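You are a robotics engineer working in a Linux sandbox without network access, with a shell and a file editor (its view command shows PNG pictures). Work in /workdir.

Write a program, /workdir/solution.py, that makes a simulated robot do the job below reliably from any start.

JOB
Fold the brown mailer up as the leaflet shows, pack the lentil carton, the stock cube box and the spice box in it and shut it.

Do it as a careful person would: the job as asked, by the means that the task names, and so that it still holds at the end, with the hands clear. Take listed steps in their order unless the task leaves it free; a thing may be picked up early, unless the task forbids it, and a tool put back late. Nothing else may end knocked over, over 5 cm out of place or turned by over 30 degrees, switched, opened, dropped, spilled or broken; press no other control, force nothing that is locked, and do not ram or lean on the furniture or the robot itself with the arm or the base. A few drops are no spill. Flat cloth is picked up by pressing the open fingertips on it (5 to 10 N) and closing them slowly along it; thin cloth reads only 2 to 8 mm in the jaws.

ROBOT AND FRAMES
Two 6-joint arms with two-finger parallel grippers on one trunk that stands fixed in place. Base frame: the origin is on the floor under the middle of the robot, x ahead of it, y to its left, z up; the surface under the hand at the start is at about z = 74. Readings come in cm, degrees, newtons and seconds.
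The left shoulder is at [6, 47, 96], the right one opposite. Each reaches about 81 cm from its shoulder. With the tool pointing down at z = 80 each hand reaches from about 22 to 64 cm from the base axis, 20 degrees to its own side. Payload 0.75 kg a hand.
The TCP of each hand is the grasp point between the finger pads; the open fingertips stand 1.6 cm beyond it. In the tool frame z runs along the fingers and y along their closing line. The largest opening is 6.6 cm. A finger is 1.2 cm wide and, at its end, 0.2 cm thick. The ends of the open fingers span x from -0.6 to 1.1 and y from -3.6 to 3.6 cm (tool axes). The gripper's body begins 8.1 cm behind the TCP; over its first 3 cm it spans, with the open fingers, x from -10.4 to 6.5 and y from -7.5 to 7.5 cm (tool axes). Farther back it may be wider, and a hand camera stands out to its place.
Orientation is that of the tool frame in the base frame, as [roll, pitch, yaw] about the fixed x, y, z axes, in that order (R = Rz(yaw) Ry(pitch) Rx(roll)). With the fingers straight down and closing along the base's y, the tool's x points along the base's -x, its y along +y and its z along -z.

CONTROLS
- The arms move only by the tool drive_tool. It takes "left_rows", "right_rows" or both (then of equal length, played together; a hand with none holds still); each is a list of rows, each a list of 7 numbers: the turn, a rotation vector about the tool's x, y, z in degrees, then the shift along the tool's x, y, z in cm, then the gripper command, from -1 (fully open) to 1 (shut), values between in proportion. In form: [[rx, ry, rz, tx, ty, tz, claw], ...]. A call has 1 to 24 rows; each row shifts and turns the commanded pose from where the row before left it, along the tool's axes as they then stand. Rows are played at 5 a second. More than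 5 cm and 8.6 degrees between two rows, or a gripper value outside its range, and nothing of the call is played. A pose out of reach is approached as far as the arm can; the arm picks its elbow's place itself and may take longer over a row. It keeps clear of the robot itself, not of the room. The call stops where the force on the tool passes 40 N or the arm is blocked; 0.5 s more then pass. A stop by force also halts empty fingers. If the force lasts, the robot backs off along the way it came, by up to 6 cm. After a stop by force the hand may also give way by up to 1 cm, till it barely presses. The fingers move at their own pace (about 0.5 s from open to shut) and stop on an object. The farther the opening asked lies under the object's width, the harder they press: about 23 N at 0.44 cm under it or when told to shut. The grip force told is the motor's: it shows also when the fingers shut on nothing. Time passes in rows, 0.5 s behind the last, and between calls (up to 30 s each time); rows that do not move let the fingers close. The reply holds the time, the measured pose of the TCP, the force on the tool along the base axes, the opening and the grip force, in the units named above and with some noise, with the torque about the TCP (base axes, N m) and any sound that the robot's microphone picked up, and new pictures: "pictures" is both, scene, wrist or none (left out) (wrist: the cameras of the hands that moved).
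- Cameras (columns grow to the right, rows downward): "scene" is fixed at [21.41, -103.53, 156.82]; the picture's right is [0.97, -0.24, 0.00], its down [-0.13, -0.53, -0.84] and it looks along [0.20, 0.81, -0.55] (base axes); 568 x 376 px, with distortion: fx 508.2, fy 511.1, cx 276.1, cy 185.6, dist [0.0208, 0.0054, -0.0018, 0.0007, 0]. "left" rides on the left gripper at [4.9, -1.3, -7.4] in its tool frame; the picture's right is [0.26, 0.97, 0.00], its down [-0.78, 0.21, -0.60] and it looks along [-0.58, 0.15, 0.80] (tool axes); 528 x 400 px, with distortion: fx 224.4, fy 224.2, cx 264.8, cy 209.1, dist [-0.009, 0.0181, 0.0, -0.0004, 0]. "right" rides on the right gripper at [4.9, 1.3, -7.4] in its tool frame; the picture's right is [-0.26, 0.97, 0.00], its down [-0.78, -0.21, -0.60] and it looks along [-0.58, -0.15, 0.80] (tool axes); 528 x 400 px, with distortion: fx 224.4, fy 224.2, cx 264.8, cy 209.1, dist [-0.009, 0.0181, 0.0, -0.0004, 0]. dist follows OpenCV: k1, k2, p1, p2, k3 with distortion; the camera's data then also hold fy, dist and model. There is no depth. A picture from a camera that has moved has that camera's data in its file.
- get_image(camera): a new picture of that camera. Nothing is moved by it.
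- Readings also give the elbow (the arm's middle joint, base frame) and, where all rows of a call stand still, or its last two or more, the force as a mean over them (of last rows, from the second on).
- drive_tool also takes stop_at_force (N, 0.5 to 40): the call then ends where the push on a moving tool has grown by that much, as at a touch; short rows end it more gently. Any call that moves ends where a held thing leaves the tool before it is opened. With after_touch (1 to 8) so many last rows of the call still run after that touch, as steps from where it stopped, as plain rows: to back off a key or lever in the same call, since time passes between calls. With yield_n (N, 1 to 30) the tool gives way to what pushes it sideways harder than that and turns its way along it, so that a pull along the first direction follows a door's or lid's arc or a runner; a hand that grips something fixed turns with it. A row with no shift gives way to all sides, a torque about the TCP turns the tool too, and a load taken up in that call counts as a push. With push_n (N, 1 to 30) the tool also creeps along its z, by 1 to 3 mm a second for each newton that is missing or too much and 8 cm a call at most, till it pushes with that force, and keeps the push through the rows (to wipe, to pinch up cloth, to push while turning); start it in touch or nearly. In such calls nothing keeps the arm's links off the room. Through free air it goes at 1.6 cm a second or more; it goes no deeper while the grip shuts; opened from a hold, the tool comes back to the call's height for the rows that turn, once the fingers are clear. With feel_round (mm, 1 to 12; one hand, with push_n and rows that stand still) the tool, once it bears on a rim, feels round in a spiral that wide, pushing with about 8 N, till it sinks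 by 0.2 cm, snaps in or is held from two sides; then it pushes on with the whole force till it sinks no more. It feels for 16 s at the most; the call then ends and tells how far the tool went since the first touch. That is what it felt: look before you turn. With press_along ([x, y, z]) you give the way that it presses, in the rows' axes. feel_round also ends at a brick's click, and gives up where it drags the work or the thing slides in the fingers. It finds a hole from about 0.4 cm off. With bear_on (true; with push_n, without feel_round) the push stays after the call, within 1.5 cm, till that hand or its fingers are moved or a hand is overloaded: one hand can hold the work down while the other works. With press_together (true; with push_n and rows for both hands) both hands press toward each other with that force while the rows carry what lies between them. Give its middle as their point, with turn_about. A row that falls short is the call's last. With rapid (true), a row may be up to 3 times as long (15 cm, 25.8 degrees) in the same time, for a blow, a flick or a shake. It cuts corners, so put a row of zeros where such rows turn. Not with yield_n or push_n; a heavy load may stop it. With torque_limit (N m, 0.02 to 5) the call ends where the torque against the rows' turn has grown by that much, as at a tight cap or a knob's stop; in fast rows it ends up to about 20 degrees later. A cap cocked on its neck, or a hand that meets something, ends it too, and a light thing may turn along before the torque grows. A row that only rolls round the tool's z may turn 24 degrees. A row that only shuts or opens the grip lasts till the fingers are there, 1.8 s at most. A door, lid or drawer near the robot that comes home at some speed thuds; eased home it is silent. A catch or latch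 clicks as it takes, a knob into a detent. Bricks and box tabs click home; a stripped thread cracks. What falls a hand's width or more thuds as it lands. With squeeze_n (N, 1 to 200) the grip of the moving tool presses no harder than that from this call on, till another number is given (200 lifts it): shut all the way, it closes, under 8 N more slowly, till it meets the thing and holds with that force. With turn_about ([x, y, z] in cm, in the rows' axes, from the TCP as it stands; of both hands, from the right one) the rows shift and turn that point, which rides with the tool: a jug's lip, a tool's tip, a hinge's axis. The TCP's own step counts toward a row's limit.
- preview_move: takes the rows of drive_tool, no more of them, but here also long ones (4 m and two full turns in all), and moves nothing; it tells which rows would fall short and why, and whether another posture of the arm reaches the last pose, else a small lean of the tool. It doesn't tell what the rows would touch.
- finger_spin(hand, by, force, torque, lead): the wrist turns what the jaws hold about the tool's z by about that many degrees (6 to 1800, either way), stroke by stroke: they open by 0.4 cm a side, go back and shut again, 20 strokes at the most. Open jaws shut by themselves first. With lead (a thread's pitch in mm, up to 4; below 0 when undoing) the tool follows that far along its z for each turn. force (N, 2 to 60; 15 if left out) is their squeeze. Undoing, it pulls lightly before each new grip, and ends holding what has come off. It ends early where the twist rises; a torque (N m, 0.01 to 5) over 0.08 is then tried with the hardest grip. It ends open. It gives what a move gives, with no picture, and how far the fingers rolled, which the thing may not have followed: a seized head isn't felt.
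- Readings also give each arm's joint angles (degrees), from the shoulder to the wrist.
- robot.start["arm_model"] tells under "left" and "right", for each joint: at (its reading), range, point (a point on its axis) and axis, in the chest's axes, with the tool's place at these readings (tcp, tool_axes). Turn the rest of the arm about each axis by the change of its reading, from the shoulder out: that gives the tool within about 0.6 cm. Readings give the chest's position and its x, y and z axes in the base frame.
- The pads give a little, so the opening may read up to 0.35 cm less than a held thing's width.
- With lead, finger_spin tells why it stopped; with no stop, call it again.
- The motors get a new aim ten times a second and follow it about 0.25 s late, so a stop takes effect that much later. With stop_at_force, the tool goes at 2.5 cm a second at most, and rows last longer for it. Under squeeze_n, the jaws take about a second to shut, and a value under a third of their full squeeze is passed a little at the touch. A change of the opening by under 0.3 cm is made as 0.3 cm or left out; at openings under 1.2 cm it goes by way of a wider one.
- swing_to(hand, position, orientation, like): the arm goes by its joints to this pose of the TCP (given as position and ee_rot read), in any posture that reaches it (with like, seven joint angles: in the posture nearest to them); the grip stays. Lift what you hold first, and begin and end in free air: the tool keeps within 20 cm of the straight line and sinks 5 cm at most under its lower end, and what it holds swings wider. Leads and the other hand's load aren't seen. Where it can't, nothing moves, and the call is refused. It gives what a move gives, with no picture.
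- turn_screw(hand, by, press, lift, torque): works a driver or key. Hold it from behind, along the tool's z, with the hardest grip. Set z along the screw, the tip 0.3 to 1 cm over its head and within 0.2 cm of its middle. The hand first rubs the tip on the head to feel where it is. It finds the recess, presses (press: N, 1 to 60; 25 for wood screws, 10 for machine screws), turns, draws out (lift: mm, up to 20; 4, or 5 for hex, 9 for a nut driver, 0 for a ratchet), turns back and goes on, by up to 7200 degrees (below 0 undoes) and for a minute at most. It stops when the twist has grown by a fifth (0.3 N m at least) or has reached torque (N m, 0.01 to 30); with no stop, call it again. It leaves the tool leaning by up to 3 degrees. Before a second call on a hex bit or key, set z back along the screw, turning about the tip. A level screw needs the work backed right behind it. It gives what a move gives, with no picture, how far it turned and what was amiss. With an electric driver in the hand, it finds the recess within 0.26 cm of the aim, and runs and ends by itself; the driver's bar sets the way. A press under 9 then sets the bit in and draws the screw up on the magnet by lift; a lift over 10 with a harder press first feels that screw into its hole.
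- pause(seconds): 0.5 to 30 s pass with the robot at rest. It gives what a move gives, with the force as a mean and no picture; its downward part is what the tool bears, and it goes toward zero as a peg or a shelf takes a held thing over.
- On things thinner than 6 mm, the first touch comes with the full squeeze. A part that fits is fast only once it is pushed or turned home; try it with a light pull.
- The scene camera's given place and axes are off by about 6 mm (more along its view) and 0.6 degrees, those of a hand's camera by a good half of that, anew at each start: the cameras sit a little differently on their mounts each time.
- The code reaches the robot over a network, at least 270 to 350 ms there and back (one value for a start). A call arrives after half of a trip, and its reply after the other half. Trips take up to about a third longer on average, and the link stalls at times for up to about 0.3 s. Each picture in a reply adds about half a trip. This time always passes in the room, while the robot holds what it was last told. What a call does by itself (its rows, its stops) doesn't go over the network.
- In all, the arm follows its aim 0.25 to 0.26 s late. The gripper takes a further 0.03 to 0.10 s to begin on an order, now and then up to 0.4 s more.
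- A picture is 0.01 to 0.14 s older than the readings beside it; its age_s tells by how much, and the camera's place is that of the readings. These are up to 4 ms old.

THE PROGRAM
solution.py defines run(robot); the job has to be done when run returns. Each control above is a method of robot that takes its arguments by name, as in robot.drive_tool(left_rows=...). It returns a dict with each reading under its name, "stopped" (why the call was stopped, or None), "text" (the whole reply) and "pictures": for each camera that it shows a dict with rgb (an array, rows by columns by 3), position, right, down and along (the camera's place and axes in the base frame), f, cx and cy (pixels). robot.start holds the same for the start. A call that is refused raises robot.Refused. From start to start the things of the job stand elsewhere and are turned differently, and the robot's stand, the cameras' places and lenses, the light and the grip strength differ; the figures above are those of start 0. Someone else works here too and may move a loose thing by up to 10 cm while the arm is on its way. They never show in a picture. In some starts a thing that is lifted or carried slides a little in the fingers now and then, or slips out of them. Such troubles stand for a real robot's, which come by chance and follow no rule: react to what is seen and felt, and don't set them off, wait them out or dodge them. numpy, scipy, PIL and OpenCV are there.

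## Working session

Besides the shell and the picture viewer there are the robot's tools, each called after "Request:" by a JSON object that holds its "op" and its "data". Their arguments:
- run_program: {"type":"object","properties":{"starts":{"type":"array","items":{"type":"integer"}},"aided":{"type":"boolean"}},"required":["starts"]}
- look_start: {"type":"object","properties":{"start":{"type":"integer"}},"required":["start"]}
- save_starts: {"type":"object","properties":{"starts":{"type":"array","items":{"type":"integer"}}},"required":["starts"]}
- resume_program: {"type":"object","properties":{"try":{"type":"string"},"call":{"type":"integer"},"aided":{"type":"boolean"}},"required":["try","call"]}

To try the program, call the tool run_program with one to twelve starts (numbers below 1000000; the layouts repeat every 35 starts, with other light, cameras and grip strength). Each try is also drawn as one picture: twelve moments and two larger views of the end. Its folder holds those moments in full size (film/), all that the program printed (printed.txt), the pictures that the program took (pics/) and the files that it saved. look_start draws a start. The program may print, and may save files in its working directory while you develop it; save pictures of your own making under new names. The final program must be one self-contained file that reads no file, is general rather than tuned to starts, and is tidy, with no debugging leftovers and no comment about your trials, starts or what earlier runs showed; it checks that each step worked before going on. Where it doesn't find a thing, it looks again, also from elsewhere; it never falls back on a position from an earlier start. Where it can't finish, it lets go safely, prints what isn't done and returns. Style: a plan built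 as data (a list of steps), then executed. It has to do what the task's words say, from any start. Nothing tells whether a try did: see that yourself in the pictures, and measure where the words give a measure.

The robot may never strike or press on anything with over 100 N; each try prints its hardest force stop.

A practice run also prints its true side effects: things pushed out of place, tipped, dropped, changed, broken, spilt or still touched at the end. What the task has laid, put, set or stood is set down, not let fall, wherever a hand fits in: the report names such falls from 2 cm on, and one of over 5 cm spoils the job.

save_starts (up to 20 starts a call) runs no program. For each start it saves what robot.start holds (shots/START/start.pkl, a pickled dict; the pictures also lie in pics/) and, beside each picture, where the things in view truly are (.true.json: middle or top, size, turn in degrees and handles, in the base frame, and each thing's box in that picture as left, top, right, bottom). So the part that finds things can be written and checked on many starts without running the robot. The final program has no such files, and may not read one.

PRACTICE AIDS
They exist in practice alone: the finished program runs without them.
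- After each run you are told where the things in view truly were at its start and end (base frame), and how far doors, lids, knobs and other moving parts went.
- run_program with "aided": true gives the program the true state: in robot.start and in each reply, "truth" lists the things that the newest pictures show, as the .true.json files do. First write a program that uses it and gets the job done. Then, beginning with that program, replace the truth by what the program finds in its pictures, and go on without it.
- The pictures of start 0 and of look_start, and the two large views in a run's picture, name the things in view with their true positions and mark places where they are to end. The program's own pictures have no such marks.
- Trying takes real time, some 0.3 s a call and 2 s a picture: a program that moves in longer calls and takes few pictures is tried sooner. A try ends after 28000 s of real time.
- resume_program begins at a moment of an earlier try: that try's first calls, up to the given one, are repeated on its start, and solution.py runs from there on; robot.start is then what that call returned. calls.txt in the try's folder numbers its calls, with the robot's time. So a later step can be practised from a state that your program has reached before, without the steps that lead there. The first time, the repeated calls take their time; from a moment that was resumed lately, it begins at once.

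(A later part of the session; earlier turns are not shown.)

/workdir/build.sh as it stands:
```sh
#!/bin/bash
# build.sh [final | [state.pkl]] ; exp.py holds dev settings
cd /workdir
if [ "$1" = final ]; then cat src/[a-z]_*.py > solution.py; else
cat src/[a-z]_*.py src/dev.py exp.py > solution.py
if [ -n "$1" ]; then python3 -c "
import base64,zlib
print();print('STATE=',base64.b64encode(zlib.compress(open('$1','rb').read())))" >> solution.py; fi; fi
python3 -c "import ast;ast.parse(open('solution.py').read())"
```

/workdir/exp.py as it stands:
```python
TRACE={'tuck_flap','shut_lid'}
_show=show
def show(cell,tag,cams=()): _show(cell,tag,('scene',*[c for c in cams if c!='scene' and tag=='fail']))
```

View /workdir/v/a.png

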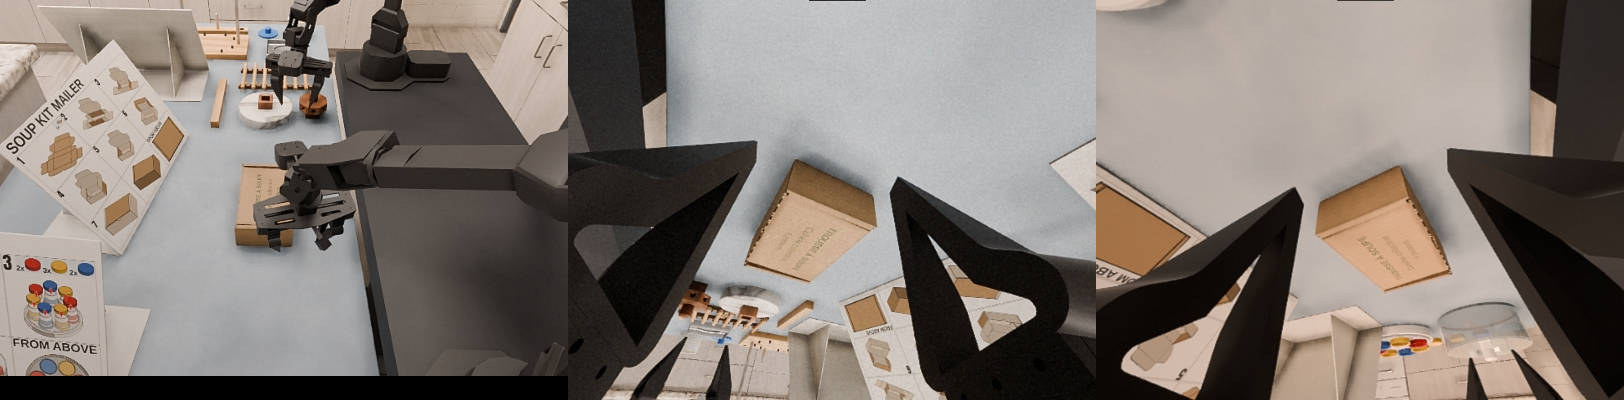

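```bash
cd /workdir && sed -n 1,640p solution.py | cut -c1-130 | head -c 29500
```

```text
"""Fold a roll-end mailer, pack three small boxes in it and shut it, with two soft arms.

Lengths are in cm and angles in degrees.  The mailer's frame has its origin on the table under the
middle of the floor panel, x toward the lid, y to the left and z up.
"""
import re
from contextlib import suppress
from functools import partial
from typing import Callable, NamedTuple

import cv2
import numpy as np
from scipy.ndimage import map_coordinates

TABLE = 74.0
HANDS = ("left", "right")
SIDE = {"left": 1, "right": -1}
X, Y, Z = np.eye(3)


class Failed(Exception):
    """A step could not be done."""


# ---------------------------------------------------------------- geometry

def vec(*values):
    return np.array(values, float)


def unit(v):
    v = np.asarray(v, float)
    return v / np.linalg.norm(v, axis=-1, keepdims=True)


def sind(angle):
    return np.sin(np.radians(angle))


def cosd(angle):
    return np.cos(np.radians(angle))


def turn(spin):
    """The rotation matrix of a rotation vector in degrees."""
    return cv2.Rodrigues(np.radians(np.asarray(spin, float)))[0]


def rotvec(matrix):
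    return np.degrees(cv2.Rodrigues(np.ascontiguousarray(matrix))[0].ravel())


def rot_x(angle):
    return turn([angle, 0, 0])


def rot_y(angle):
    return turn([0, angle, 0])


def rot_z(angle):
    return turn([0, 0, angle])


def nearest_rotation(matrix):
    u, _, vt = np.linalg.svd(np.asarray(matrix, float))
    return u @ vt


class Frame:
    """A place with three axes."""

    def __init__(self, p=(0, 0, 0), R=None):
        self.p = np.asarray(p, float)
        self.R = np.eye(3) if R is None else R

    def __matmul__(self, other):
        return Frame(self.p + self.R @ other.p, self.R @ other.R)

    def inverse(self):
        return Frame(-self.R.T @ self.p, self.R.T)

    def out(self, points):
        """Points of this frame, in the frame it is given in."""
        return np.asarray(points, float) @ self.R.T + self.p

    def into(self, points):
        return (np.asarray(points, float) - self.p) @ self.R

    def nudged(self, six):
        """Shifted by the first three numbers and turned by the last three, in its own axes."""
        return self @ Frame(six[:3], turn(six[3:]))

    @property
    def yaw(self):
        return np.degrees(np.arctan2(self.R[1, 0], self.R[0, 0]))

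    def shifted(self, x, y, yaw):
        """Slid over the table and turned about the upright."""
        return Frame(self.p + vec(x, y, 0), rot_z(yaw) @ self.R)

    def toward(self, other, share):
        return Frame(self.p + share * (other.p - self.p), self.R @ turn(share * rotvec(self.R.T @ other.R)))


def on_table(x, y, yaw):
    return Frame([x, y, TABLE], rot_z(yaw))


def near(a, b, distance, angle):
    """Whether two places on the table differ by less than that."""
    gap = a.inverse() @ b
    return np.hypot(*gap.p[:2]) < distance and abs(gap.yaw) < angle


def least_squares(residuals, x, rounds=4):
    """Gauss-Newton steps; returns the solution and its information matrix."""
    x = np.array(x, float)
    for _ in range(rounds):
        r = residuals(x)
        J = np.array([residuals(x + 1e-4 * e) - r for e in np.eye(len(x))]).T / 1e-4
        information = J.T @ J
        x -= np.linalg.solve(information + 1e-9 * np.eye(len(x)), J.T @ r)
    return x, information


def climb(score, x, steps, scales):
    """Changes one number at a time, by ever smaller steps, while the score grows."""
    x = np.array(x, float)
    best = score(x)
    for scale in scales:
        for _ in range(8):
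            before = best
            for change in np.r_[np.diag(steps), -np.diag(steps)] * scale:
                result = score(x + change)
                if result > best:
                    best, x = result, x + change
            if best == before:
                break
    return x, best

# ---------------------------------------------------------------- the mailer

CARD = 0.3  # thickness of the card
RIM = 6.1  # height of the rolled side walls


def both_halves(half):
    return half + [(x, -y) for x, y in reversed(half)]


def make_panels():
    """name: (parent, a point of the crease, its axis, outline), all as the blank lies flat."""
    panels = {
        "floor": (None, None, None, both_halves([(-5.9, 9.82), (5.9, 9.82)])),
        "front": ("floor", (-5.9, 0), (0, 1, 0), both_halves([(-10.65, 0.3), (-11.05, 0.87), (-11.68, 1.05),
                                                             (-11.68, 9.5), (-5.9, 9.5)])),
        "back": ("floor", (5.9, 0), (0, -1, 0), both_halves([(5.9, 9.5), (11.7, 9.5)])),
        "lid": ("back", (11.7, 0), (0, -1, 0), both_halves([(11.7, 8.72), (23.18, 8.72)])),
        "flap": ("lid", (23.18, 0), (0, -1, 0), both_halves([(23.18, 8.25), (26.1, 8.25), (27.06, 8.05),
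                                                            (27.72, 7.63), (28.17, 6.97), (28.4, 5.94)])),
    }
    ear = [(6.35, 9.5), (6.35, 14.7), (6.72, 15.03), (9.93, 15.03), (11.3, 12.55), (11.5, 9.5)]
    wing = [(12.1, 8.72), (12.3, 9.64), (12.77, 10.5), (13.76, 11.59), (15.4, 12.78), (16.97, 13.63),
            (20.83, 13.6), (22.55, 8.72)]
    for hand, s in SIDE.items():
        for name, parent, crease, outline in (
                ("front ear", "front", 9.5, [(-x, y) for x, y in ear]),
                ("back ear", "back", 9.5, ear),
                ("outer", "floor", 9.82, [(-6.02, 9.82), (-6.02, 15.63), (6.02, 15.63), (6.02, 9.82)]),
                ("top", hand + " outer", 15.63, [(-5.68, 15.63), (-5.68, 16.32), (5.68, 16.32), (5.68, 15.63)]),
                ("inner", hand + " top", 16.32, [(-5.66, 16.32), (-5.33, 21.97), (5.33, 21.97), (5.66, 16.32)]),
                ("wing", "lid", 8.72, wing)):
            panels[f"{hand} {name}"] = (parent, (0, s * crease), (s, 0, 0), [(x, s * y) for x, y in outline])
    return panels


PANELS = make_panels()
TABS = [(x, s * 22.1) for x in (-3.1, 3.1) for s in (1, -1)]  # these break the straight edge of the inner walls


def panel_frames(angles):
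    """For each panel, the frame that takes its points from the flat blank to where they are now."""
    frames = {}
    for name, (parent, point, axis, _) in PANELS.items():
        if parent is None:
            frames[name] = Frame()
        else:
            R = turn(angles.get(name, 0.0) * np.array(axis))
            pivot = vec(*point, CARD / 2)
            frames[name] = frames[parent] @ Frame(pivot - R @ pivot, R)
    return frames


def outline_raster(outline, scale=20):
    raster = np.zeros((50 * scale, 50 * scale), np.uint8)
    cv2.fillPoly(raster, [np.round((np.array(outline) + (15, 25)) * scale * 16).astype(np.int32)], 1, shift=4)
    return raster > 0


RASTERS = {name: outline_raster(panel[3]) for name, panel in PANELS.items()}


def in_panel(name, points):
    """Which points of the flat blank lie in this panel."""
    index = np.clip(np.round((points[..., :2] + (15, 25)) * 20), 0, 999).astype(int)
    return RASTERS[name][index[..., 1], index[..., 0]]


def panel_edges(name, step=0.45):
    """Points along a panel's outline, with the outward direction at each."""
    outline = np.c_[PANELS[name][3], np.full(len(PANELS[name][3]), CARD / 2)]
    points, outward = [], []
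    for a, b in zip(outline, np.roll(outline, -1, axis=0)):
        count = max(1, int(np.linalg.norm(b - a) / step))
        normal = unit(np.cross(b - a, [0, 0, 1]))
        if in_panel(name, (a + b) / 2 + 0.15 * normal):
            normal = -normal
        for share in (np.arange(count) + 0.5) / count:
            point = a + share * (b - a)
            if not any(abs(point[0] - x) < 1.5 and abs(point[1] - y) < 0.3 for x, y in TABS):
                points.append(point)
                outward.append(normal)
    return np.array(points), np.array(outward)


EDGES = {name: panel_edges(name) for name in PANELS}


def first_hit(frames, origin, rays):
    """How far along each ray the first panel lies (inf for none), and that panel's number."""
    depth = np.full(rays.shape[:-1], np.inf)
    which = np.full(rays.shape[:-1], -1)
    for number, (name, frame) in enumerate(frames.items()):
        start, along = frame.into(origin), rays @ frame.R
        t = (CARD / 2 - start[2]) / np.where(abs(along[..., 2]) < 1e-6, 1e-6, along[..., 2])
        hit = (t > 0) & (t < depth) & in_panel(name, start + t[..., None] * along)
        depth[hit], which[hit] = t[hit], number
    return depth, which


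# ---------------------------------------------------------------- pictures

TABLE_COLOUR = vec(0.96, 1, 1.02)
USUAL_LIGHT = 185  # the grey level that a tenth of a well exposed picture passes


class Picture:
    """A picture with its lens.  Its frame (x right, y down, z along) is the best estimate so far."""

    def __init__(self, data, frame, hand=None, joints=None, gains=1.0):
        self.rgb = (np.asarray(data["rgb"]) * gains).astype(np.float32)
        self.glare = np.interp(np.asarray(data["rgb"])[..., 0], (238, 248, 253), (0, 0.2, 1))  # red at its limit
        self.focal = vec(data["f"], data.get("fy", data["f"]))
        self.centre = vec(data["cx"], data["cy"])
        self.dist = np.array(data.get("dist", np.zeros(5)), float)
        self.frame, self.hand, self.joints = frame, hand, joints
        self.size = vec(self.rgb.shape[1], self.rgb.shape[0])
        self.grey = self.rgb.mean(axis=2)
        self.warmth = (self.rgb[..., 0] - self.rgb[..., 2]) / (self.grey + 15)
        self.green = (self.rgb[..., 1] - (self.rgb[..., 0] + self.rgb[..., 2]) / 2) / (self.grey + 15)
        hsv = cv2.cvtColor(cv2.GaussianBlur(self.rgb, (0, 0), 0.6), cv2.COLOR_RGB2HSV)
        self.hue, self.saturation = (hsv[..., 0] + 60) % 360 - 60, hsv[..., 1]
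        red, green, blue = np.moveaxis(self.rgb, 2, 0)
        black = (red < 85) & (red - blue < 12 + 0.3 * self.grey) & (green - red < 8 + 0.1 * self.grey)
        robot = cv2.morphologyEx(black.astype(np.uint8), cv2.MORPH_OPEN, np.ones((6, 6), np.uint8))
        self.free = 1.0 - cv2.dilate(robot, np.ones((7, 7), np.uint8))
        self.cool, self.warm = self.table_and_card_warmth()
        brown = np.clip(2 * (self.warmth - self.cool) / (self.warm - self.cool) - 1, -1, 1)
        self.brown = (brown * self.free * ((brown < 0) | (abs(self.hue - 36) < 12))).astype(np.float32)

    def work_area(self):
        """A sample of the bright pixels that look onto the middle of the table, as an index."""
        pixels = np.stack(np.meshgrid(np.arange(4, self.size[0], 5), np.arange(4, self.size[1], 5)), axis=-1)
        spots = self.on_level(pixels, TABLE)
        use = (abs(spots[..., 0] - 41) < 23) & (abs(spots[..., 1]) < 34) & (self.sample(self.grey, pixels) > 105)
        return tuple(pixels[use].astype(int).T[::-1])

    def white_balance(self):
        """Gains that undo this camera's colour cast: the table, the coolest large thing, gets its own colour."""
        area = self.work_area()
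        if len(area[0]) < 100:
            return 1.0
        table = abs(self.warmth[area] - np.percentile(self.warmth[area], 15)) < 0.03
        colour = np.median(self.rgb[area][table], axis=0)
        return TABLE_COLOUR / colour * colour.mean() / TABLE_COLOUR.mean()

    def table_and_card_warmth(self):
        """The two colours that fill the work area, in the light of this picture."""
        area = self.work_area()
        warmth = self.warmth[area]
        warmth, cool, warm = warmth[(abs(self.green[area]) < 0.07) & (abs(warmth - 0.12) < 0.35)], -0.04, 0.26
        for _ in range(4):
            low = warmth < cool + 0.14
            cool = np.median(warmth[low]) if low.sum() > 25 else cool
            warm = np.percentile(warmth[~low], 35) if (~low).sum() > 25 else cool + 0.3
        return cool, float(np.clip(warm, cool + 0.2, cool + 0.36))

    def on_level(self, pixels, z):
        rays = self.rays(pixels) @ self.frame.R.T
        return self.frame.p + rays * ((z - self.frame.p[2]) / np.minimum(rays[..., 2:], -1e-3))

    def project(self, points, frame=None):
        q = (frame or self.frame).into(points)
        xy = q[..., :2] / np.maximum(q[..., 2:], 0.5)
        xy = xy / np.maximum(1, np.linalg.norm(xy, axis=-1, keepdims=True) / 2.0)
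        x, y = xy[..., 0], xy[..., 1]
        k1, k2, p1, p2, k3 = self.dist
        r2 = x * x + y * y
        radial = 1 + r2 * (k1 + r2 * (k2 + r2 * k3))
        bent = np.stack([x * radial + 2 * p1 * x * y + p2 * (r2 + 2 * x * x),
                         y * radial + 2 * p2 * x * y + p1 * (r2 + 2 * y * y)], axis=-1)
        return bent * self.focal + self.centre

    def rays(self, pixels):
        """Unit directions through these pixels, in the camera's axes."""
        pixels = np.asarray(pixels, float)
        plain = ((pixels - self.centre) / self.focal).reshape(-1, 1, 2)
        xy = cv2.undistortPoints(plain, np.eye(3), self.dist).reshape(pixels.shape)
        return unit(np.concatenate([xy, np.ones_like(xy[..., :1])], axis=-1))

    def inside(self, pixels, margin=3):
        return ((pixels > margin) & (pixels < self.size - 1 - margin)).all(axis=-1)

    @staticmethod
    def sample(image, pixels):
        return map_coordinates(image, [pixels[..., 1], pixels[..., 0]], order=1, mode="nearest")

    def normals(self, points, tangents, outward, frame=None):
        """Pixels of edge points, and the unit normals of the edge there that point outward."""
        pixels = self.project(points, frame)
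        along = self.project(points + 0.01 * tangents, frame) - pixels + 1e-9
        normal = unit(along[:, ::-1] * (1, -1))
        side = ((self.project(points + 0.01 * outward, frame) - pixels) * normal).sum(axis=1)
        return pixels, normal * np.where(side < 0, -1, 1)[:, None]


def given_frame(data):
    return Frame(data["position"], nearest_rotation(np.array([data["right"], data["down"], data["along"]]).T))


def camera_gains(data):
    """Gains for red, green and blue that brighten a dim camera and undo its colour cast."""
    exposure = max(1.0, USUAL_LIGHT / np.percentile(np.mean(data["rgb"], axis=2), 90))
    return exposure * Picture(data, given_frame(data), gains=exposure).white_balance()


def find_steps(profiles, offsets, width, allowed=None):
    """Where each profile falls most steeply (to a fraction of a sample), and by how much."""
    total = np.cumsum(np.pad(profiles, ((0, 0), (width + 1, width)), mode="edge"), axis=1)
    n = profiles.shape[1]
    before, after = total[:, width:width + n] - total[:, :n], total[:, 2 * width + 1:] - total[:, width + 1:-width]
    fall = (before - after) / width
    score = fall * (1 - 0.35 * (offsets / offsets[-1]) ** 2)
    best = np.clip((score if allowed is None else np.where(allowed, score, -1e3)).argmax(axis=1), 1, n - 2)
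    rows = np.arange(len(best))
    a, b, c = (fall[rows, best + k] for k in (-1, 0, 1))
    fraction = np.clip((a - c) / (2 * np.minimum(a - 2 * b + c, -1e-9)), -1, 1)
    peak = (b >= a) & (b >= c) & (True if allowed is None else allowed[rows, best])
    return offsets[best] + fraction * (offsets[1] - offsets[0]), np.where(peak, b, 0.0)


def finger_edges(opening):
    """Points on the outline of both fingers as a hand camera sees it, in the tool's frame."""
    points, tangents, outward = [], [], []
    for s in (-1, 1):
        nearer, farther, back, pad, middle = (vec(x, s * (opening / 2 + y), z) for x, y, z in (
            (0.892, 0.034, 1.737), (-0.094, -0.005, 1.643), (1.708, 1.663, -2.2), (-1.56, 0.383, -2.6),
            (0.3, 0.5, -0.5)))
        for a, b, shares in ((nearer, farther, np.linspace(0.2, 0.8, 6)), (nearer, back, np.linspace(0.05, 0.95, 12)),
                             (farther, pad, np.linspace(0.05, 0.95, 12))):
            for share in shares:
                points.append(a + share * (b - a))
                tangents.append(unit(b - a))
                outward.append(unit(points[-1] - middle))
    return np.array(points), np.array(tangents), np.array(outward)


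def fit_mount(picture, mount, opening):
    """Where the camera truly sits on the hand, from the dark fingers in its picture."""
    points, tangents, outward = finger_edges(opening)
    spread = vec(0.3, 0.3, 0.35, 0.22, 0.22, 0.22)
    change = np.zeros(6)
    for reach in (32, 24, 14, 8, 4, 3):
        pixels, normal = picture.normals(points, tangents, outward, mount.nudged(change))
        offsets = np.arange(-reach, reach + 0.1, 0.5)
        grey = picture.sample(picture.grey, pixels[:, None] + offsets[:, None] * normal[:, None])
        dark = np.roll(grey, 5, axis=1) < 80
        shift, fall = find_steps(-grey, offsets, 3, dark if reach > 4 else None)
        seen = pixels + shift[:, None] * normal
        weight = (fall > 25) / 0.4

        def gaps(x):
            return ((picture.project(points, mount.nudged(x)) - seen) * normal).sum(axis=1)
        for _ in range(3):
            robust = weight / np.sqrt(1 + (gaps(change) / (0.2 * reach)) ** 2)
            change, _ = least_squares(lambda x: np.r_[gaps(x) * robust, x / spread], change, 1)
    return mount.nudged(change), np.mean((weight > 0) & (abs(gaps(change)) < 1))


def skyline(picture, box, angles, camera):
    """The edge points of the mailer that this picture should show against the background."""
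    frames = panel_frames(angles)
    eye = box.into(camera.p)
    names, flat, points, tangents, outward = [], [], [], [], []
    for name, frame in frames.items():
        edge, normal = EDGES[name]
        names += [name] * len(edge)
        tangent = np.cross(normal, [0, 0, 1])
        sight = unit(edge - frame.into(eye))
        across = unit(np.cross(sight, tangent))
        across *= np.where((across * normal).sum(axis=1) < 0, -1, 1)[:, None]
        facing = (sight * normal).sum(axis=1) < 0
        lift = np.sign(across[:, 2]) * np.where(facing, 0.25, 1.0) * CARD / 2
        flat.append(edge + lift[:, None] * vec(0, 0, 1))
        points.append(frame.out(flat[-1]))
        tangents.append(tangent @ frame.R.T)
        outward.append(across @ frame.R.T)
    flat, points, tangents, outward = map(np.concatenate, (flat, points, tangents, outward))
    distance = np.linalg.norm(points - eye, axis=1)
    keep = picture.inside(picture.project(box.out(points), camera))
    for gap in (0.25, 0.6):
        keep &= np.isinf(first_hit(frames, eye, unit(points + gap * outward - eye))[0])
    keep &= abs(first_hit(frames, eye, unit(points - 0.3 * outward - eye))[0] - distance) < 3
    return np.array(names)[keep], flat[keep], points[keep], tangents[keep], outward[keep]


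def measure_skyline(picture, box, angles, reach, camera):
    """Looks along the edge normals for the step from brown card to the cooler background.

    Returns the panel, flat place, pixel and normal of each edge point found, and how many were in clear view.
    """
    names, flat, points, tangents, outward = skyline(picture, box, angles, camera)
    if not len(names):
        return names, flat, np.zeros((0, 2)), np.zeros((0, 2)), 0
    pixels, normal = picture.normals(box.out(points), tangents @ box.R.T, outward @ box.R.T, camera)
    offsets = np.arange(-reach - 1, reach + 1.1, 0.5)
    line = pixels[:, None] + offsets[:, None] * normal[:, None]
    warmth = picture.sample(picture.warmth, line)
    clear = (picture.sample(picture.free, line) > 0.99) & picture.inside(line)
    shift, fall = find_steps(np.clip(warmth, picture.cool, picture.warm), offsets, 4, clear)
    good = fall > 0.4 * (picture.warm - picture.cool)
    in_view = int(clear[:, len(offsets) // 2].sum())
    return names[good], flat[good], (pixels + shift[:, None] * normal)[good], normal[good], in_view


# ---------------------------------------------------------------- arms

JOINTS = [0, 1, 3, 4, 5, 6]  # the readings that belong to joints that move
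TIP = Frame([0.4, 0, 1.68])  # the point between the fingertips, in the tool's frame
WIDEST = 6.6

# How the soft joints behave: degrees, degrees for each cm of the hand's lever, and N cm for each degree.
FRICTION = vec(0.15, 0, 0.38, 0.17, 0.21, 0.12)
FRICTION_PER_LEVER = vec(0, 0.0165, 0, 0, 0, 0)
SAG_PER_LEVER = vec(0, 0.022, 0.016, 0.047, 0.025, 0)
STIFFNESS = vec(110, 670, 575, 200, 95, 26)


def read_frame(reply, hand):
    roll, pitch, yaw = reply[hand + "_ee_rot"]
    return Frame(reply[hand + "_position"], rot_z(yaw) @ rot_y(pitch) @ rot_x(roll))


def roll_pitch_yaw(R):
    return np.degrees([np.arctan2(R[2, 1], R[2, 2]), -np.arcsin(R[2, 0]), np.arctan2(R[1, 0], R[0, 0])]).tolist()


class Arm:
    """The kinematics of one arm, and what has been learnt about how far its readings are off."""

    def __init__(self, hand, start):
        model = start["arm_model"][hand]
        chest = Frame(start["chest position"], nearest_rotation(np.array(start["chest axes"]).T))
        self.hand = hand
        self.rest = np.array(model["at"])[JOINTS]
        self.limits = np.array(model["range"])[JOINTS]
        self.points = chest.out(np.array(model["point"])[JOINTS])
        self.axes = unit(np.array(model["axis"])[JOINTS] @ chest.R.T)
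        self.rest_tool = chest @ Frame(model["tcp"], nearest_rotation(np.array(model["tool_axes"]).T))
        self.errors = np.zeros(12)
        self.joints = self.rest
        self.read(start)
        self.mount = self.nominal(self.joints).inverse() @ given_frame(start["pictures"][hand])
        self.command = read_frame(start, hand)
        self.aim = self.joints.copy()
        self.lag = np.zeros(6)
        self.push = np.zeros(3)
        self.opening = WIDEST

    def read(self, reply):
        guess = np.array(reply[self.hand + "_joint angles"])[JOINTS]
        exact, _ = self.solve(read_frame(reply, self.hand), guess)
        self.joints = exact if abs(exact - guess).max() < 1 else guess
        self.width = reply[self.hand + "_width"]
        self.force = np.array(reply[self.hand + "_wrist_force"])

    def chain(self, joints):
        frame, points, axes = Frame(), [], []
        for point, axis, angle in zip(self.points, self.axes, joints - self.rest):
            points.append(frame.out(point))
            axes.append(frame.R @ axis)
            R = turn(axis * angle)
            frame = frame @ Frame(point - R @ point, R)
        return frame @ self.rest_tool, np.array(points), np.array(axes)

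    def nominal(self, joints):
        return self.chain(joints)[0]

    def solve(self, tool, joints):
        """Joint angles near the given ones that put the tool there, and by how much they miss."""
        for _ in range(60):
            now, points, axes = self.chain(joints)
            miss = np.r_[tool.p - now.p, 20 * np.radians(rotvec(tool.R @ now.R.T))]
            if np.linalg.norm(miss) < 0.003:
                break
            J = np.r_[np.cross(axes, now.p - points).T, 20 * axes.T]
            step = np.degrees(np.linalg.solve(J.T @ J + 0.3 * np.eye(6), J.T @ miss))
            joints = np.clip(joints + step * min(1, 15 / abs(step).max()), *self.limits.T)
        return joints, np.linalg.norm(miss)

    def levers(self, joints):
        """The lever of the hand's weight about each joint."""
        tool, points, axes = self.chain(joints)
        return (np.cross(tool.out([0, 0, -10]) - points, [0, 0, -1]) * axes).sum(axis=1)

    def friction(self, joints):
        """By how much each joint trails its command."""
        return FRICTION + FRICTION_PER_LEVER * abs(self.levers(joints))

    def lead(self, lag, joints, new):
        """How far the command has to be ahead of each joint after this step."""
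        friction = self.friction(new)
        return np.clip(lag + 8 * (new - joints), -friction, friction)

    def slip(self, joints, errors):
        """True minus read joint angles: an offset for each, and a sag that grows with the lever of the hand."""
        sag = np.zeros(6)
        sag[[1, 2, 4]] = errors[6:9] * self.levers(joints)[[1, 2, 4]] / (50, 30, 10)
        return errors[:6] + sag

    def true_tool(self, joints, errors=None):
        errors = self.errors if errors is None else errors
        return self.nominal(joints + self.slip(joints, errors)) @ Frame(errors[9:12])

    def joints_for(self, tip, like):
        """The readings, close to the given ones, at which the fingertips truly stand there."""
        true, miss = self.solve(tip @ TIP.inverse() @ Frame(-self.errors[9:12]), like + self.slip(like, self.errors))
        return true - self.slip(true - self.errors[:6], self.errors), miss

    def posture_for(self, tip, wrist=1):
        """Readings for that pose with the wrist bent the usual way (1) or the other way (-1), if there are any."""
        for roll in (0, -120, 120):
            joints, miss = self.joints_for(tip, vec(35, 30, 110, 30 if wrist > 0 else -90, 45 * wrist, roll))
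            if miss < 0.1 and joints[4] * wrist > 0:
                return joints
        return None

    def margin(self, tip):
        """How many degrees that pose lies from the joints' limits and from a straight or twisted wrist."""
        joints = self.posture_for(tip)
        if joints is None:
            return -1
        return min(joints[4], 135 - abs(joints[3]), *(joints - self.limits[:, 0]), *(self.limits[:, 1] - joints))

    def command_for(self, joints, lag, push):
        """The pose to ask for, so that the soft joints come to these angles and the tips push with that force."""
        tool, points, axes = self.chain(joints)
        give = np.cross(axes, tool.out(TIP.p) - points) @ push / STIFFNESS
        return self.nominal(joints + lag - SAG_PER_LEVER * self.levers(joints) + give)

    def row_to(self, frame, opening):
        """The row of drive_tool that takes the command there, or as far as one row may."""
        step = self.command.inverse() @ frame
        spin = rotvec(step.R)
        share = min(1, 8.5 / max(np.linalg.norm(spin), 1e-9), 4.9 / max(np.linalg.norm(step.p), 1e-9))
        self.command, self.opening = self.command.nudged(share * np.r_[step.p, spin]), opening
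        return np.r_[share * spin, share * step.p, np.clip(1 - 2 * opening / WIDEST, -1, 1)].tolist()

    @property
    def tip(self):
        return self.true_tool(self.joints) @ TIP


# ---------------------------------------------------------------- moving and looking

class Stopped(Failed):
    """A move ended early."""


class Goal(NamedTuple):
    """Where the fingertips are to be, how far open, how fast they go there (cm a row) and their push (N)."""
    tip: Frame
    opening: float = None
    pace: float = 2.5
    push: np.ndarray = np.zeros(3)


class Cell:
    """The robot, with its estimates of its own errors and of where the mailer is."""

    def __init__(self, robot):
        self.robot = robot
        self.reply = robot.start
        self.arms = {hand: Arm(hand, robot.start) for hand in HANDS}
        self.hands = {hand: Hand(self, hand) for hand in HANDS}
        self.scene = given_frame(robot.start["pictures"]["scene"])
        self.gains = {camera: camera_gains(data) for camera, data in robot.start["pictures"].items()}
        self.box = on_table(0, 0, 0)
        self.angles = {}  # of the creases
        self.locked = set()  # creases whose angles are known without looking
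        self.felt = set()  # what the fingers or the microphone have confirmed
        self.goods = {}  # where each was last seen or put
        self.inside = []  # the goods last seen in the mailer
        self.views = []  # for the calibration
        self.clicks = 0  # of tabs going home
        self.moved = ()  # the hands of the last move

    def take(self, reply):
        self.clicks += "".join(re.findall("heard: .*", reply.get("text", ""))).count("click")
        if "left_position" in reply:
            self.reply = reply
            for arm in self.arms.values():
                arm.read(reply)
        return reply

    def picture(self, camera):
        data = self.take(self.robot.get_image(camera=camera))["pictures"][camera]
        if camera == "scene":
            return Picture(data, self.scene, gains=self.gains[camera])
        arm = self.arms[camera]
        return Picture(data, arm.true_tool(arm.joints) @ arm.mount, camera, arm.joints, self.gains[camera])

    def planned_tip(self, hand):
        arm = self.arms[hand]
        return arm.true_tool(arm.aim) @ TIP

    def sample_paths(self, paths):
        """One (tip, opening, push) a row for each hand.
```

```bash
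cd /workdir && ./build.sh && echo built
```

```text
built
```

Request:
{"op": "run_program", "data": {"starts": [1006], "aided": true}}

```text
start 1006: the program ran to its end; ended at 500 s after 336 calls; force stops 0; side effects: none; picture: runs/080_start1006/film.png
truly, at the start (base frame, cm): brown mailer middle [34.6, 3.7, 74.1], turned -94.0 degrees; lentil carton middle [43.5, 27.6, 74.9], turned -111.0 degrees; brown mailer inside top [35.0, 3.7, 74.3], turned -94.0 degrees; stock cube box middle [54.5, 23.3, 74.9], turned -109.0 degrees; spice box middle [40.7, -23.3, 74.9], turned -104.0 degrees; brown mailer left front ear middle [26.7, 16.3, 74.1], turned to -0.0 degrees (shut 90.0, open 0.0); brown mailer left outer wall middle [35.4, 16.4, 74.1], turned to -0.0 degrees (shut 90.0, open 0.0); brown mailer left wall top middle [35.6, 19.6, 74.1], turned to 0.0 degrees (shut 90.0, open 0.0); brown mailer left inner wall middle [35.9, 22.8, 74.1], turned to 0.0 degrees (shut 90.0, open 0.0); brown mailer right front ear middle [25.1, -7.8, 74.1], turned to -0.0 degrees (shut 90.0, open 0.0); brown mailer front wall middle [25.8, 4.3, 74.1], turned to 0.0 degrees (shut 90.0, open 0.0); brown mailer left back ear middle [44.0, 15.2, 74.1], turned to 0.0 degrees (shut 90.0, open 0.0); brown mailer right outer wall middle [33.7, -9.0, 74.1], turned to -0.0 degrees (shut 90.0, open 0.0); brown mailer right wall top middle [33.5, -12.3, 74.1], turned to 0.0 degrees (shut 90.0, open 0.0); brown mailer right inner wall middle [33.3, -15.4, 74.1], turned to 0.0 degrees (shut 90.0, open 0.0); brown mailer back wall middle [43.4, 3.1, 74.1], turned to -0.0 degrees (shut 90.0, open 0.0)
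truly, at the end (base frame, cm): brown mailer middle [28.8, 5.8, 74.1], turned -64.0 degrees; lentil carton middle [50.3, 36.3, 74.9], turned -82.0 degrees; brown mailer inside top [29.2, 5.9, 74.3], turned -64.0 degrees; stock cube box middle [55.8, 27.7, 74.9], turned -82.0 degrees; spice box middle [58.3, -22.4, 74.9], turned -91.0 degrees; brown mailer left lid wing middle [31.5, 19.1, 85.6], turned to 1.5 degrees (shut 90.0, open 0.0); brown mailer left back ear middle [29.8, 19.6, 76.8], turned to -9.4 degrees (shut 90.0, open 0.0); brown mailer left inner wall middle [20.5, 22.9, 75.1], turned to 16.4 degrees (shut 90.0, open 0.0); brown mailer right front ear middle [26.2, -8.8, 75.0], turned to 18.5 degrees (shut 90.0, open 0.0); brown mailer left wall top middle [21.9, 20.2, 74.2], turned to 0.1 degrees (shut 90.0, open 0.0); brown mailer left outer wall middle [23.3, 17.3, 74.2], turned to 0.6 degrees (shut 90.0, open 0.0); brown mailer right inner wall middle [37.1, -11.4, 75.0], turned to 16.5 degrees (shut 90.0, open 0.0); brown mailer right wall top middle [35.7, -8.6, 74.2], turned to 0.7 degrees (shut 90.0, open 0.0); brown mailer tuck flap middle [37.6, 10.0, 93.6], turned to -0.0 degrees (shut 90.0, open 0.0); brown mailer right outer wall middle [34.3, -5.7, 74.1], turned to -0.0 degrees (shut 90.0, open 0.0); brown mailer lid middle [36.2, 9.3, 85.5], turned to 1.3 degrees (shut 90.0, open 0.0)
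truly, parts that move: brown mailer left front ear turns from 90 (shut) to 0 (open) degrees: -0 at the start, -0 to 0.6 on the way, 0.6 at the end; brown mailer left outer wall turns from 90 (shut) to 0 (open) degrees: -0 at the start, -0.2 to 0.7 on the way, 0.6 at the end; brown mailer left wall top turns from 90 (shut) to 0 (open) degrees: 0 at the start, -0.3 to 3.5 on the way, 0.1 at the end; brown mailer left inner wall turns from 90 (shut) to 0 (open) degrees: 0 at the start, 0 to 42.2 on the way, 16.4 at the end; brown mailer right front ear turns from 90 (shut) to 0 (open) degrees: -0 at the start, -0 to 45.1 on the way, 18.5 at the end; brown mailer front wall turns from 90 (shut) to 0 (open) degrees: 0 at the start, 0 to 0.4 on the way, 0.3 at the end; brown mailer left back ear turns from 90 (shut) to 0 (open) degrees: 0 at the start, -36.3 to 49.3 on the way, -9.4 at the end; brown mailer right outer wall turns from 90 (shut) to 0 (open) degrees: -0 at the start, -0.2 to 0.1 on the way, -0 at the end
FAILED at 10 slide the blank outward: a pose was out of reach
```

```bash
cd /workdir && sed -n '/^4 slide/,$p' runs/080_start1006/dev.txt | cut -c1-260; tail -60 runs/080_start1006/moves.txt | cut -c1-200
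```

```text
4 slide the blank between the hands #108
  try
  look [34.2  2. ] 9.5 q[0.96] err [0.1 0. ] -0.2
  try
  look [33.8  1.7] 12.2 q[0.95] err [-0. -0.] -0.1
5 lift the right side's edge #137
  try
  look [33.6  2. ] 12.4 q[0.94] err [0.  0.1] -0.3 Ri=18/17
6 lift the right front ear #155
  try
  look [33.4  2.3] 13.0 q[0.95] err [-0. -0.] -0.4 Rfe=18/19
7 lift the left side's edge #172
  try
  look [33.4  1.9] 13.5 q[0.93] err [ 0. -0.] -0.4 Li=16/17
8 lift the left back ear #190
  try
  look [33.5  1.5] 13.2 q[0.93] err [0.  0.1] -0.2 Lbe=15/17
9 raise the back wall #207
  try
  FAILED: a pose was out of reach
   [fail] [-1.5  0.5] -3.4 t0 B=146 Lbe=-36 | l [ 3.3 10.3  2.1] e[0. 0. 0.] w0.33 F[-0. -1.  9.] r [ -4.  -23.9  10.9] e[0. 0. 0.] w4.99 F[ 5.  3. -2.]
  look [29.1  5.8] 26.1 q[0.8] err [ 0.1 -0.1] -0.2 B=78/78 lid=2/1 Lbe=-10/-9 Rbe=-5
10 slide the blank outward #231
  try
  FAILED: a pose was out of reach
   [fail] [-0.1  0.1] 0.2 t0 | l [-1.8 11.7  7.5] e[0. 0. 0.] w4.97 F[-2.  4.  1.] r [ -2.6 -11.5   6.7] e[0. 0. 0.] w4.99 F[-3. -6.  0.]
  look [29.1  5.8] 26.1 q[0.79] err [ 0.2 -0. ] -0.2
  try
  FAILED: a pose was out of reach
   [fail] [-0.2  0. ] 0.2 t0 | l [-1.7 12.3  7.5] e[0. 0. 0.] w4.97 F[-1.  3.  2.] r [ -2.6 -11.5   7. ] e[0. 0. 0.] w4.99 F[-4. -5.  1.]
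  look [29.1  5.8] 26.1 q[0.8] err [ 0.1 -0.1] -0.2
  try
  FAILED: a pose was out of reach
   [fail] [-0.1  0.1] 0.2 t0 | l [-1.9 12.1  7.7] e[0. 0. 0.] w4.97 F[-2.  4.  2.] r [ -2.5 -11.6   7.1] e[0. 0. 0.] w4.99 F[-4. -6.  1.]
  look [29.1  5.8] 26.1 q[0.79] err [ 0.1 -0.1] -0.2
  try
  FAILED: a pose was out of reach
   [fail] [-0.1  0.1] 0.2 t0 | l [-1.7 12.5  7.7] e[0. 0. 0.] w4.97 F[-2.  4.  1.] r [ -2.7 -11.5   7.1] e[0. 0. 0.] w4.99 F[-5. -6.  1.]
  look [29.1  5.8] 26.1 q[0.8] err [ 0.1 -0.1] -0.2
  try
  FAILED: a pose was out of reach
   [fail] [-0.1  0.1] 0.2 t0 | l [-1.7 12.5  7.8] e[0. 0. 0.] w4.97 F[-1.  5.  2.] r [ -2.5 -11.5   7.2] e[0. 0. 0.] w4.99 F[-4. -6.  1.]
  look [29.1  5.8] 26.1 q[0.8] err [ 0.2 -0.1] -0.2
  try
  FAILED: a pose was out of reach
   [fail] [-0.2  0. ] 0.2 t0 | l [-1.7 12.6  7.8] e[0. 0. 0.] w4.97 F[-2.  4.  2.] r [ -2.2 -11.6   7. ] e[0. 0. 0.] w4.99 F[-5. -6.  1.]
  look [29.1  5.8] 26.1 q[0.81] err [ 0.1 -0.1] -0.2
  try
  FAILED: a pose was out of reach
   [fail] [-0.1  0.1] 0.2 t0 | l [-1.7 12.1  7.6] e[0. 0. 0.] w4.97 F[-2.  4.  2.] r [ -2.6 -11.6   7. ] e[0. 0. 0.] w4.99 F[-5. -6.  2.]
  look [29.1  5.8] 26.1 q[0.8] err [ 0.2 -0. ] -0.2
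FAILED at 10 slide the blank outward: a pose was out of reach
#210 raise_wall:1486 l [ 0.1 26.1 16.1] e[0.1 0.1 0.1] r0 w6.37 F[-2.  3. -0.] r [-2.8  0.1  0.7] e[0.2 0.1 0.2] r1 w4.99 F[-3. -4. 21.]
#212 raise_wall:1488 l [ 8.9 14.5  2.1] e[ 0. -0. -0.] r0 w3.96 F[-4.  4.  3.] r [-2.8  0.1  0.7] e[0.2 0.1 0.2] r1 w4.99 F[-3. -4. 21.]
#214 raise_wall:1489 l [ 9.  10.1  0.8] e[ 0.1 -0.  -0.1] r0 w1.01 F[-1.  3.  2.] r [-2.8  0.1  0.7] e[0.2 0.1 0.2] r1 w4.99 F[-2. -4. 22.]
#215 raise_wall:1491 l [ 9.  10.   0.8] e[ 0.1 -0.1 -0. ] r0 w0.2 F[-3.  4.  3.] r [-2.8  0.1  0.7] e[0.2 0.1 0.2] r1 w4.99 F[-2. -4. 22.]
#217 raise_wall:1494 l [ 5.6 10.6  2.9] e[ 0.1  0.2 -0.3] r1 w0.2 F[ 9. -3.  2.] r [-3.   0.2  0.7] e[0.  0.2 0.2] r1 w4.99 F[-2. -3. 22.]
#218 lift_off:1385 l [ 4.8 10.3  2.9] e[-0.7 -0.1 -0.3] r1 w0.2 F[ 5. -3.  5.] r [ -3.8 -23.9  10.9] e[ 0.2  0.1 -0.1] r0 w4.99 F[ 6.  3. -4.]
#219 raise_wall:1496 l [ 3.3 10.3  2.1] e[0. 0. 0.] r0 w0.33 F[-0. -1.  9.]
#223 <lambda>:1885 l [ 3.6 10.1  2.7] e[ 0.3 -0.2  0.5] r2 w6.34 F[ 1. -2. 13.]
#224 <lambda>:1886 l [ 1.4 15.8  6.5] e[-0.5  0.8 -1.1] r3 w6.57 F[ 2. -3. -5.]
#225 <lambda>:1887 l [ 1.5 19.6 11.2] e[-0.3  0.5 -0.7] r3 w6.57 F[ 3. -4. -4.]
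#228 make_ready:1059 r [-11.7 -18.9  15. ] e[-0.1 -0.  -0. ] r0 w6.59 F[ 6.  4. -2.]
#232 drag_blank:1425 l [-1.8 11.7  7.5] e[0. 0. 0.] r0 w4.97 F[-0.  4.  1.] r [ -2.6 -11.5   6.7] e[0. 0. 0.] r0 w4.99 F[-6. -4.  0.]
#236 <lambda>:1885 l [-1.8 11.6  7.5] e[ 0.  -0.1  0. ] r0 w6.57 F[0. 3. 2.]
#237 <lambda>:1886 l [-1.8 12.5 14.7] e[ 0.  -0.  -0.2] r0 w6.57 F[ 0. -1. -4.]
#238 <lambda>:1887 l [-2.  16.6 14.8] e[-0.1 -0.  -0.1] r0 w6.57 F[ 0. -5. -1.]
#239 <lambda>:1885 r [ -2.6 -11.4   6.7] e[ 0.1  0.  -0. ] r0 w6.59 F[-1. -0.  1.]
#240 <lambda>:1886 r [ -2.4 -12.2  14. ] e[ 0.3  0.1 -0.2] r1 w6.59 F[ 2.  1. -4.]
#241 <lambda>:1887 r [ -2.5 -16.3  13.9] e[ 0.1 -0.  -0.3] r0 w6.59 F[ 9.  4. -1.]
#247 drag_blank:1425 l [-1.7 12.3  7.5] e[0. 0. 0.] r0 w4.97 F[0. 3. 2.] r [ -2.6 -11.5   7. ] e[0. 0. 0.] r0 w4.99 F[-6. -3.  1.]
#251 <lambda>:1885 l [-1.6 12.1  7.5] e[ 0.  -0.2  0. ] r0 w6.57 F[2. 2. 1.]
#252 <lambda>:1886 l [-1.6 13.2 15. ] e[0. 0. 0.] r1 w6.57 F[-0. -1. -4.]
#253 <lambda>:1887 l [-1.8 17.1 14.9] e[-0.1 -0.1 -0.1] r0 w6.57 F[-0. -6. -1.]
#254 <lambda>:1885 r [ -2.5 -11.5   7. ] e[ 0.1 -0.  -0. ] r0 w6.59 F[-6. -4.  1.]
#255 <lambda>:1886 r [ -2.4 -12.6  13.9] e[ 0.3 -0.2 -0.5] r1 w6.59 F[ 1.  2. -4.]
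#256 <lambda>:1887 r [ -2.4 -16.6  14. ] e[ 0.2 -0.3 -0.4] r1 w6.59 F[ 9.  5. -1.]
#262 drag_blank:1425 l [-1.9 12.1  7.7] e[0. 0. 0.] r0 w4.97 F[0. 5. 2.] r [ -2.5 -11.6   7.1] e[0. 0. 0.] r0 w4.99 F[-7. -4.  1.]
#266 <lambda>:1885 l [-1.8 12.   7.8] e[ 0.  -0.1  0. ] r0 w6.57 F[-1.  2.  1.]
#267 <lambda>:1886 l [-1.7 12.8 14.9] e[ 0.2 -0.3 -0.2] r0 w6.57 F[-1. -2. -4.]
#268 <lambda>:1887 l [-1.6 16.5 15. ] e[ 0.2 -0.5 -0.2] r0 w6.57 F[-1. -6. -1.]
#269 <lambda>:1885 r [ -2.4 -11.5   7.1] e[ 0.1  0.  -0. ] r0 w6.59 F[1. 1. 2.]
#270 <lambda>:1886 r [ -2.2 -12.4  13.9] e[ 0.3 -0.  -0.6] r1 w6.59 F[ 2.  1. -4.]
#271 <lambda>:1887 r [ -2.2 -16.4  14. ] e[ 0.3  0.  -0.5] r1 w6.59 F[ 9.  5. -1.]
#277 drag_blank:1425 l [-1.7 12.5  7.7] e[0. 0. 0.] r0 w4.97 F[0. 4. 1.] r [ -2.7 -11.5   7.1] e[0. 0. 0.] r0 w4.99 F[-7. -3.  1.]
#281 <lambda>:1885 l [-1.7 12.3  7.7] e[ 0.  -0.2  0. ] r0 w6.57 F[-0.  2.  1.]
#282 <lambda>:1886 l [-1.7 13.1 14.7] e[-0.  -0.3 -0.4] r0 w6.57 F[-0. -0. -4.]
#283 <lambda>:1887 l [-1.8 17.1 14.9] e[-0.1 -0.2 -0.2] r0 w6.57 F[-1. -6. -0.]
#284 <lambda>:1885 r [ -2.5 -11.4   7. ] e[ 0.1  0.  -0. ] r0 w6.59 F[-6. -3.  1.]
#285 <lambda>:1886 r [ -2.6 -12.5  13.8] e[ 0.  -0.2 -0.7] r1 w6.59 F[ 1.  1. -4.]
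#286 <lambda>:1887 r [ -2.4 -16.4  13.8] e[ 0.3 -0.1 -0.7] r1 w6.59 F[ 9.  4. -2.]
#292 drag_blank:1425 l [-1.7 12.5  7.8] e[0. 0. 0.] r0 w4.97 F[1. 4. 2.] r [ -2.5 -11.5   7.2] e[0. 0. 0.] r0 w4.99 F[-6. -3.  1.]
#296 <lambda>:1885 l [-1.6 12.4  7.8] e[ 0.  -0.1  0. ] r0 w6.57 F[1. 3. 2.]
#297 <lambda>:1886 l [-1.2 13.3 15.3] e[ 0.4 -0.2  0.1] r0 w6.57 F[-0. -1. -4.]
#298 <lambda>:1887 l [-1.4 17.2 15.3] e[ 0.2 -0.2  0.1] r0 w6.57 F[-1. -6. -0.]
#299 <lambda>:1885 r [ -2.4 -11.5   7.2] e[ 0.1  0.  -0. ] r0 w6.59 F[-6. -3.  1.]
#300 <lambda>:1886 r [ -2.5 -12.6  14. ] e[ 0.  -0.2 -0.7] r1 w6.59 F[ 1.  0. -5.]
#301 <lambda>:1887 r [ -2.3 -16.5  14. ] e[ 0.2 -0.2 -0.7] r1 w6.59 F[ 9.  5. -2.]
#307 drag_blank:1425 l [-1.7 12.6  7.8] e[0. 0. 0.] r0 w4.97 F[-0.  4.  2.] r [ -2.2 -11.6   7. ] e[0. 0. 0.] r0 w4.99 F[-7. -3.  1.]
#311 <lambda>:1885 l [-1.7 12.4  7.8] e[ 0.  -0.2 -0. ] r0 w6.57 F[-0.  2.  1.]
#312 <lambda>:1886 l [-1.5 13.3 14.9] e[ 0.2 -0.1 -0.3] r0 w6.57 F[-1. -0. -4.]
#313 <lambda>:1887 l [-1.3 16.9 15. ] e[ 0.3 -0.6 -0.3] r0 w6.57 F[-0. -7. -0.]
#314 <lambda>:1885 r [ -2.1 -11.7   6.9] e[ 0.1 -0.  -0.1] r0 w6.59 F[-4. -2.  1.]
#315 <lambda>:1886 r [ -2.4 -12.5  14. ] e[-0.2  0.  -0.4] r1 w6.59 F[ 1.  1. -5.]
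#316 <lambda>:1887 r [ -2.3 -16.6  14. ] e[-0.1 -0.1 -0.4] r0 w6.59 F[ 7.  4. -3.]
#322 drag_blank:1425 l [-1.7 12.1  7.6] e[0. 0. 0.] r0 w4.97 F[-0.  5.  2.] r [ -2.6 -11.6   7. ] e[0. 0. 0.] r0 w4.99 F[-7. -3.  2.]
#326 <lambda>:1885 l [-1.7 11.9  7.6] e[ 0.  -0.2  0. ] r0 w6.57 F[1. 3. 2.]
#327 <lambda>:1886 l [-1.7 12.8 14.8] e[-0.  -0.2 -0.2] r1 w6.57 F[ 0. -0. -3.]
#328 <lambda>:1887 l [-2.  16.7 14.8] e[-0.3 -0.3 -0.2] r0 w6.57 F[-1. -5. -0.]
#329 <lambda>:1885 r [ -2.4 -11.6   6.9] e[ 0.2 -0.  -0. ] r0 w6.59 F[-1.  0.  2.]
#330 <lambda>:1886 r [ -2.5 -12.5  13.9] e[ 0.1 -0.1 -0.5] r0 w6.59 F[ 1.  1. -4.]
#331 <lambda>:1887 r [ -2.5 -16.5  13.9] e[ 0.1 -0.1 -0.5] r1 w6.59 F[ 9.  4. -1.]
```

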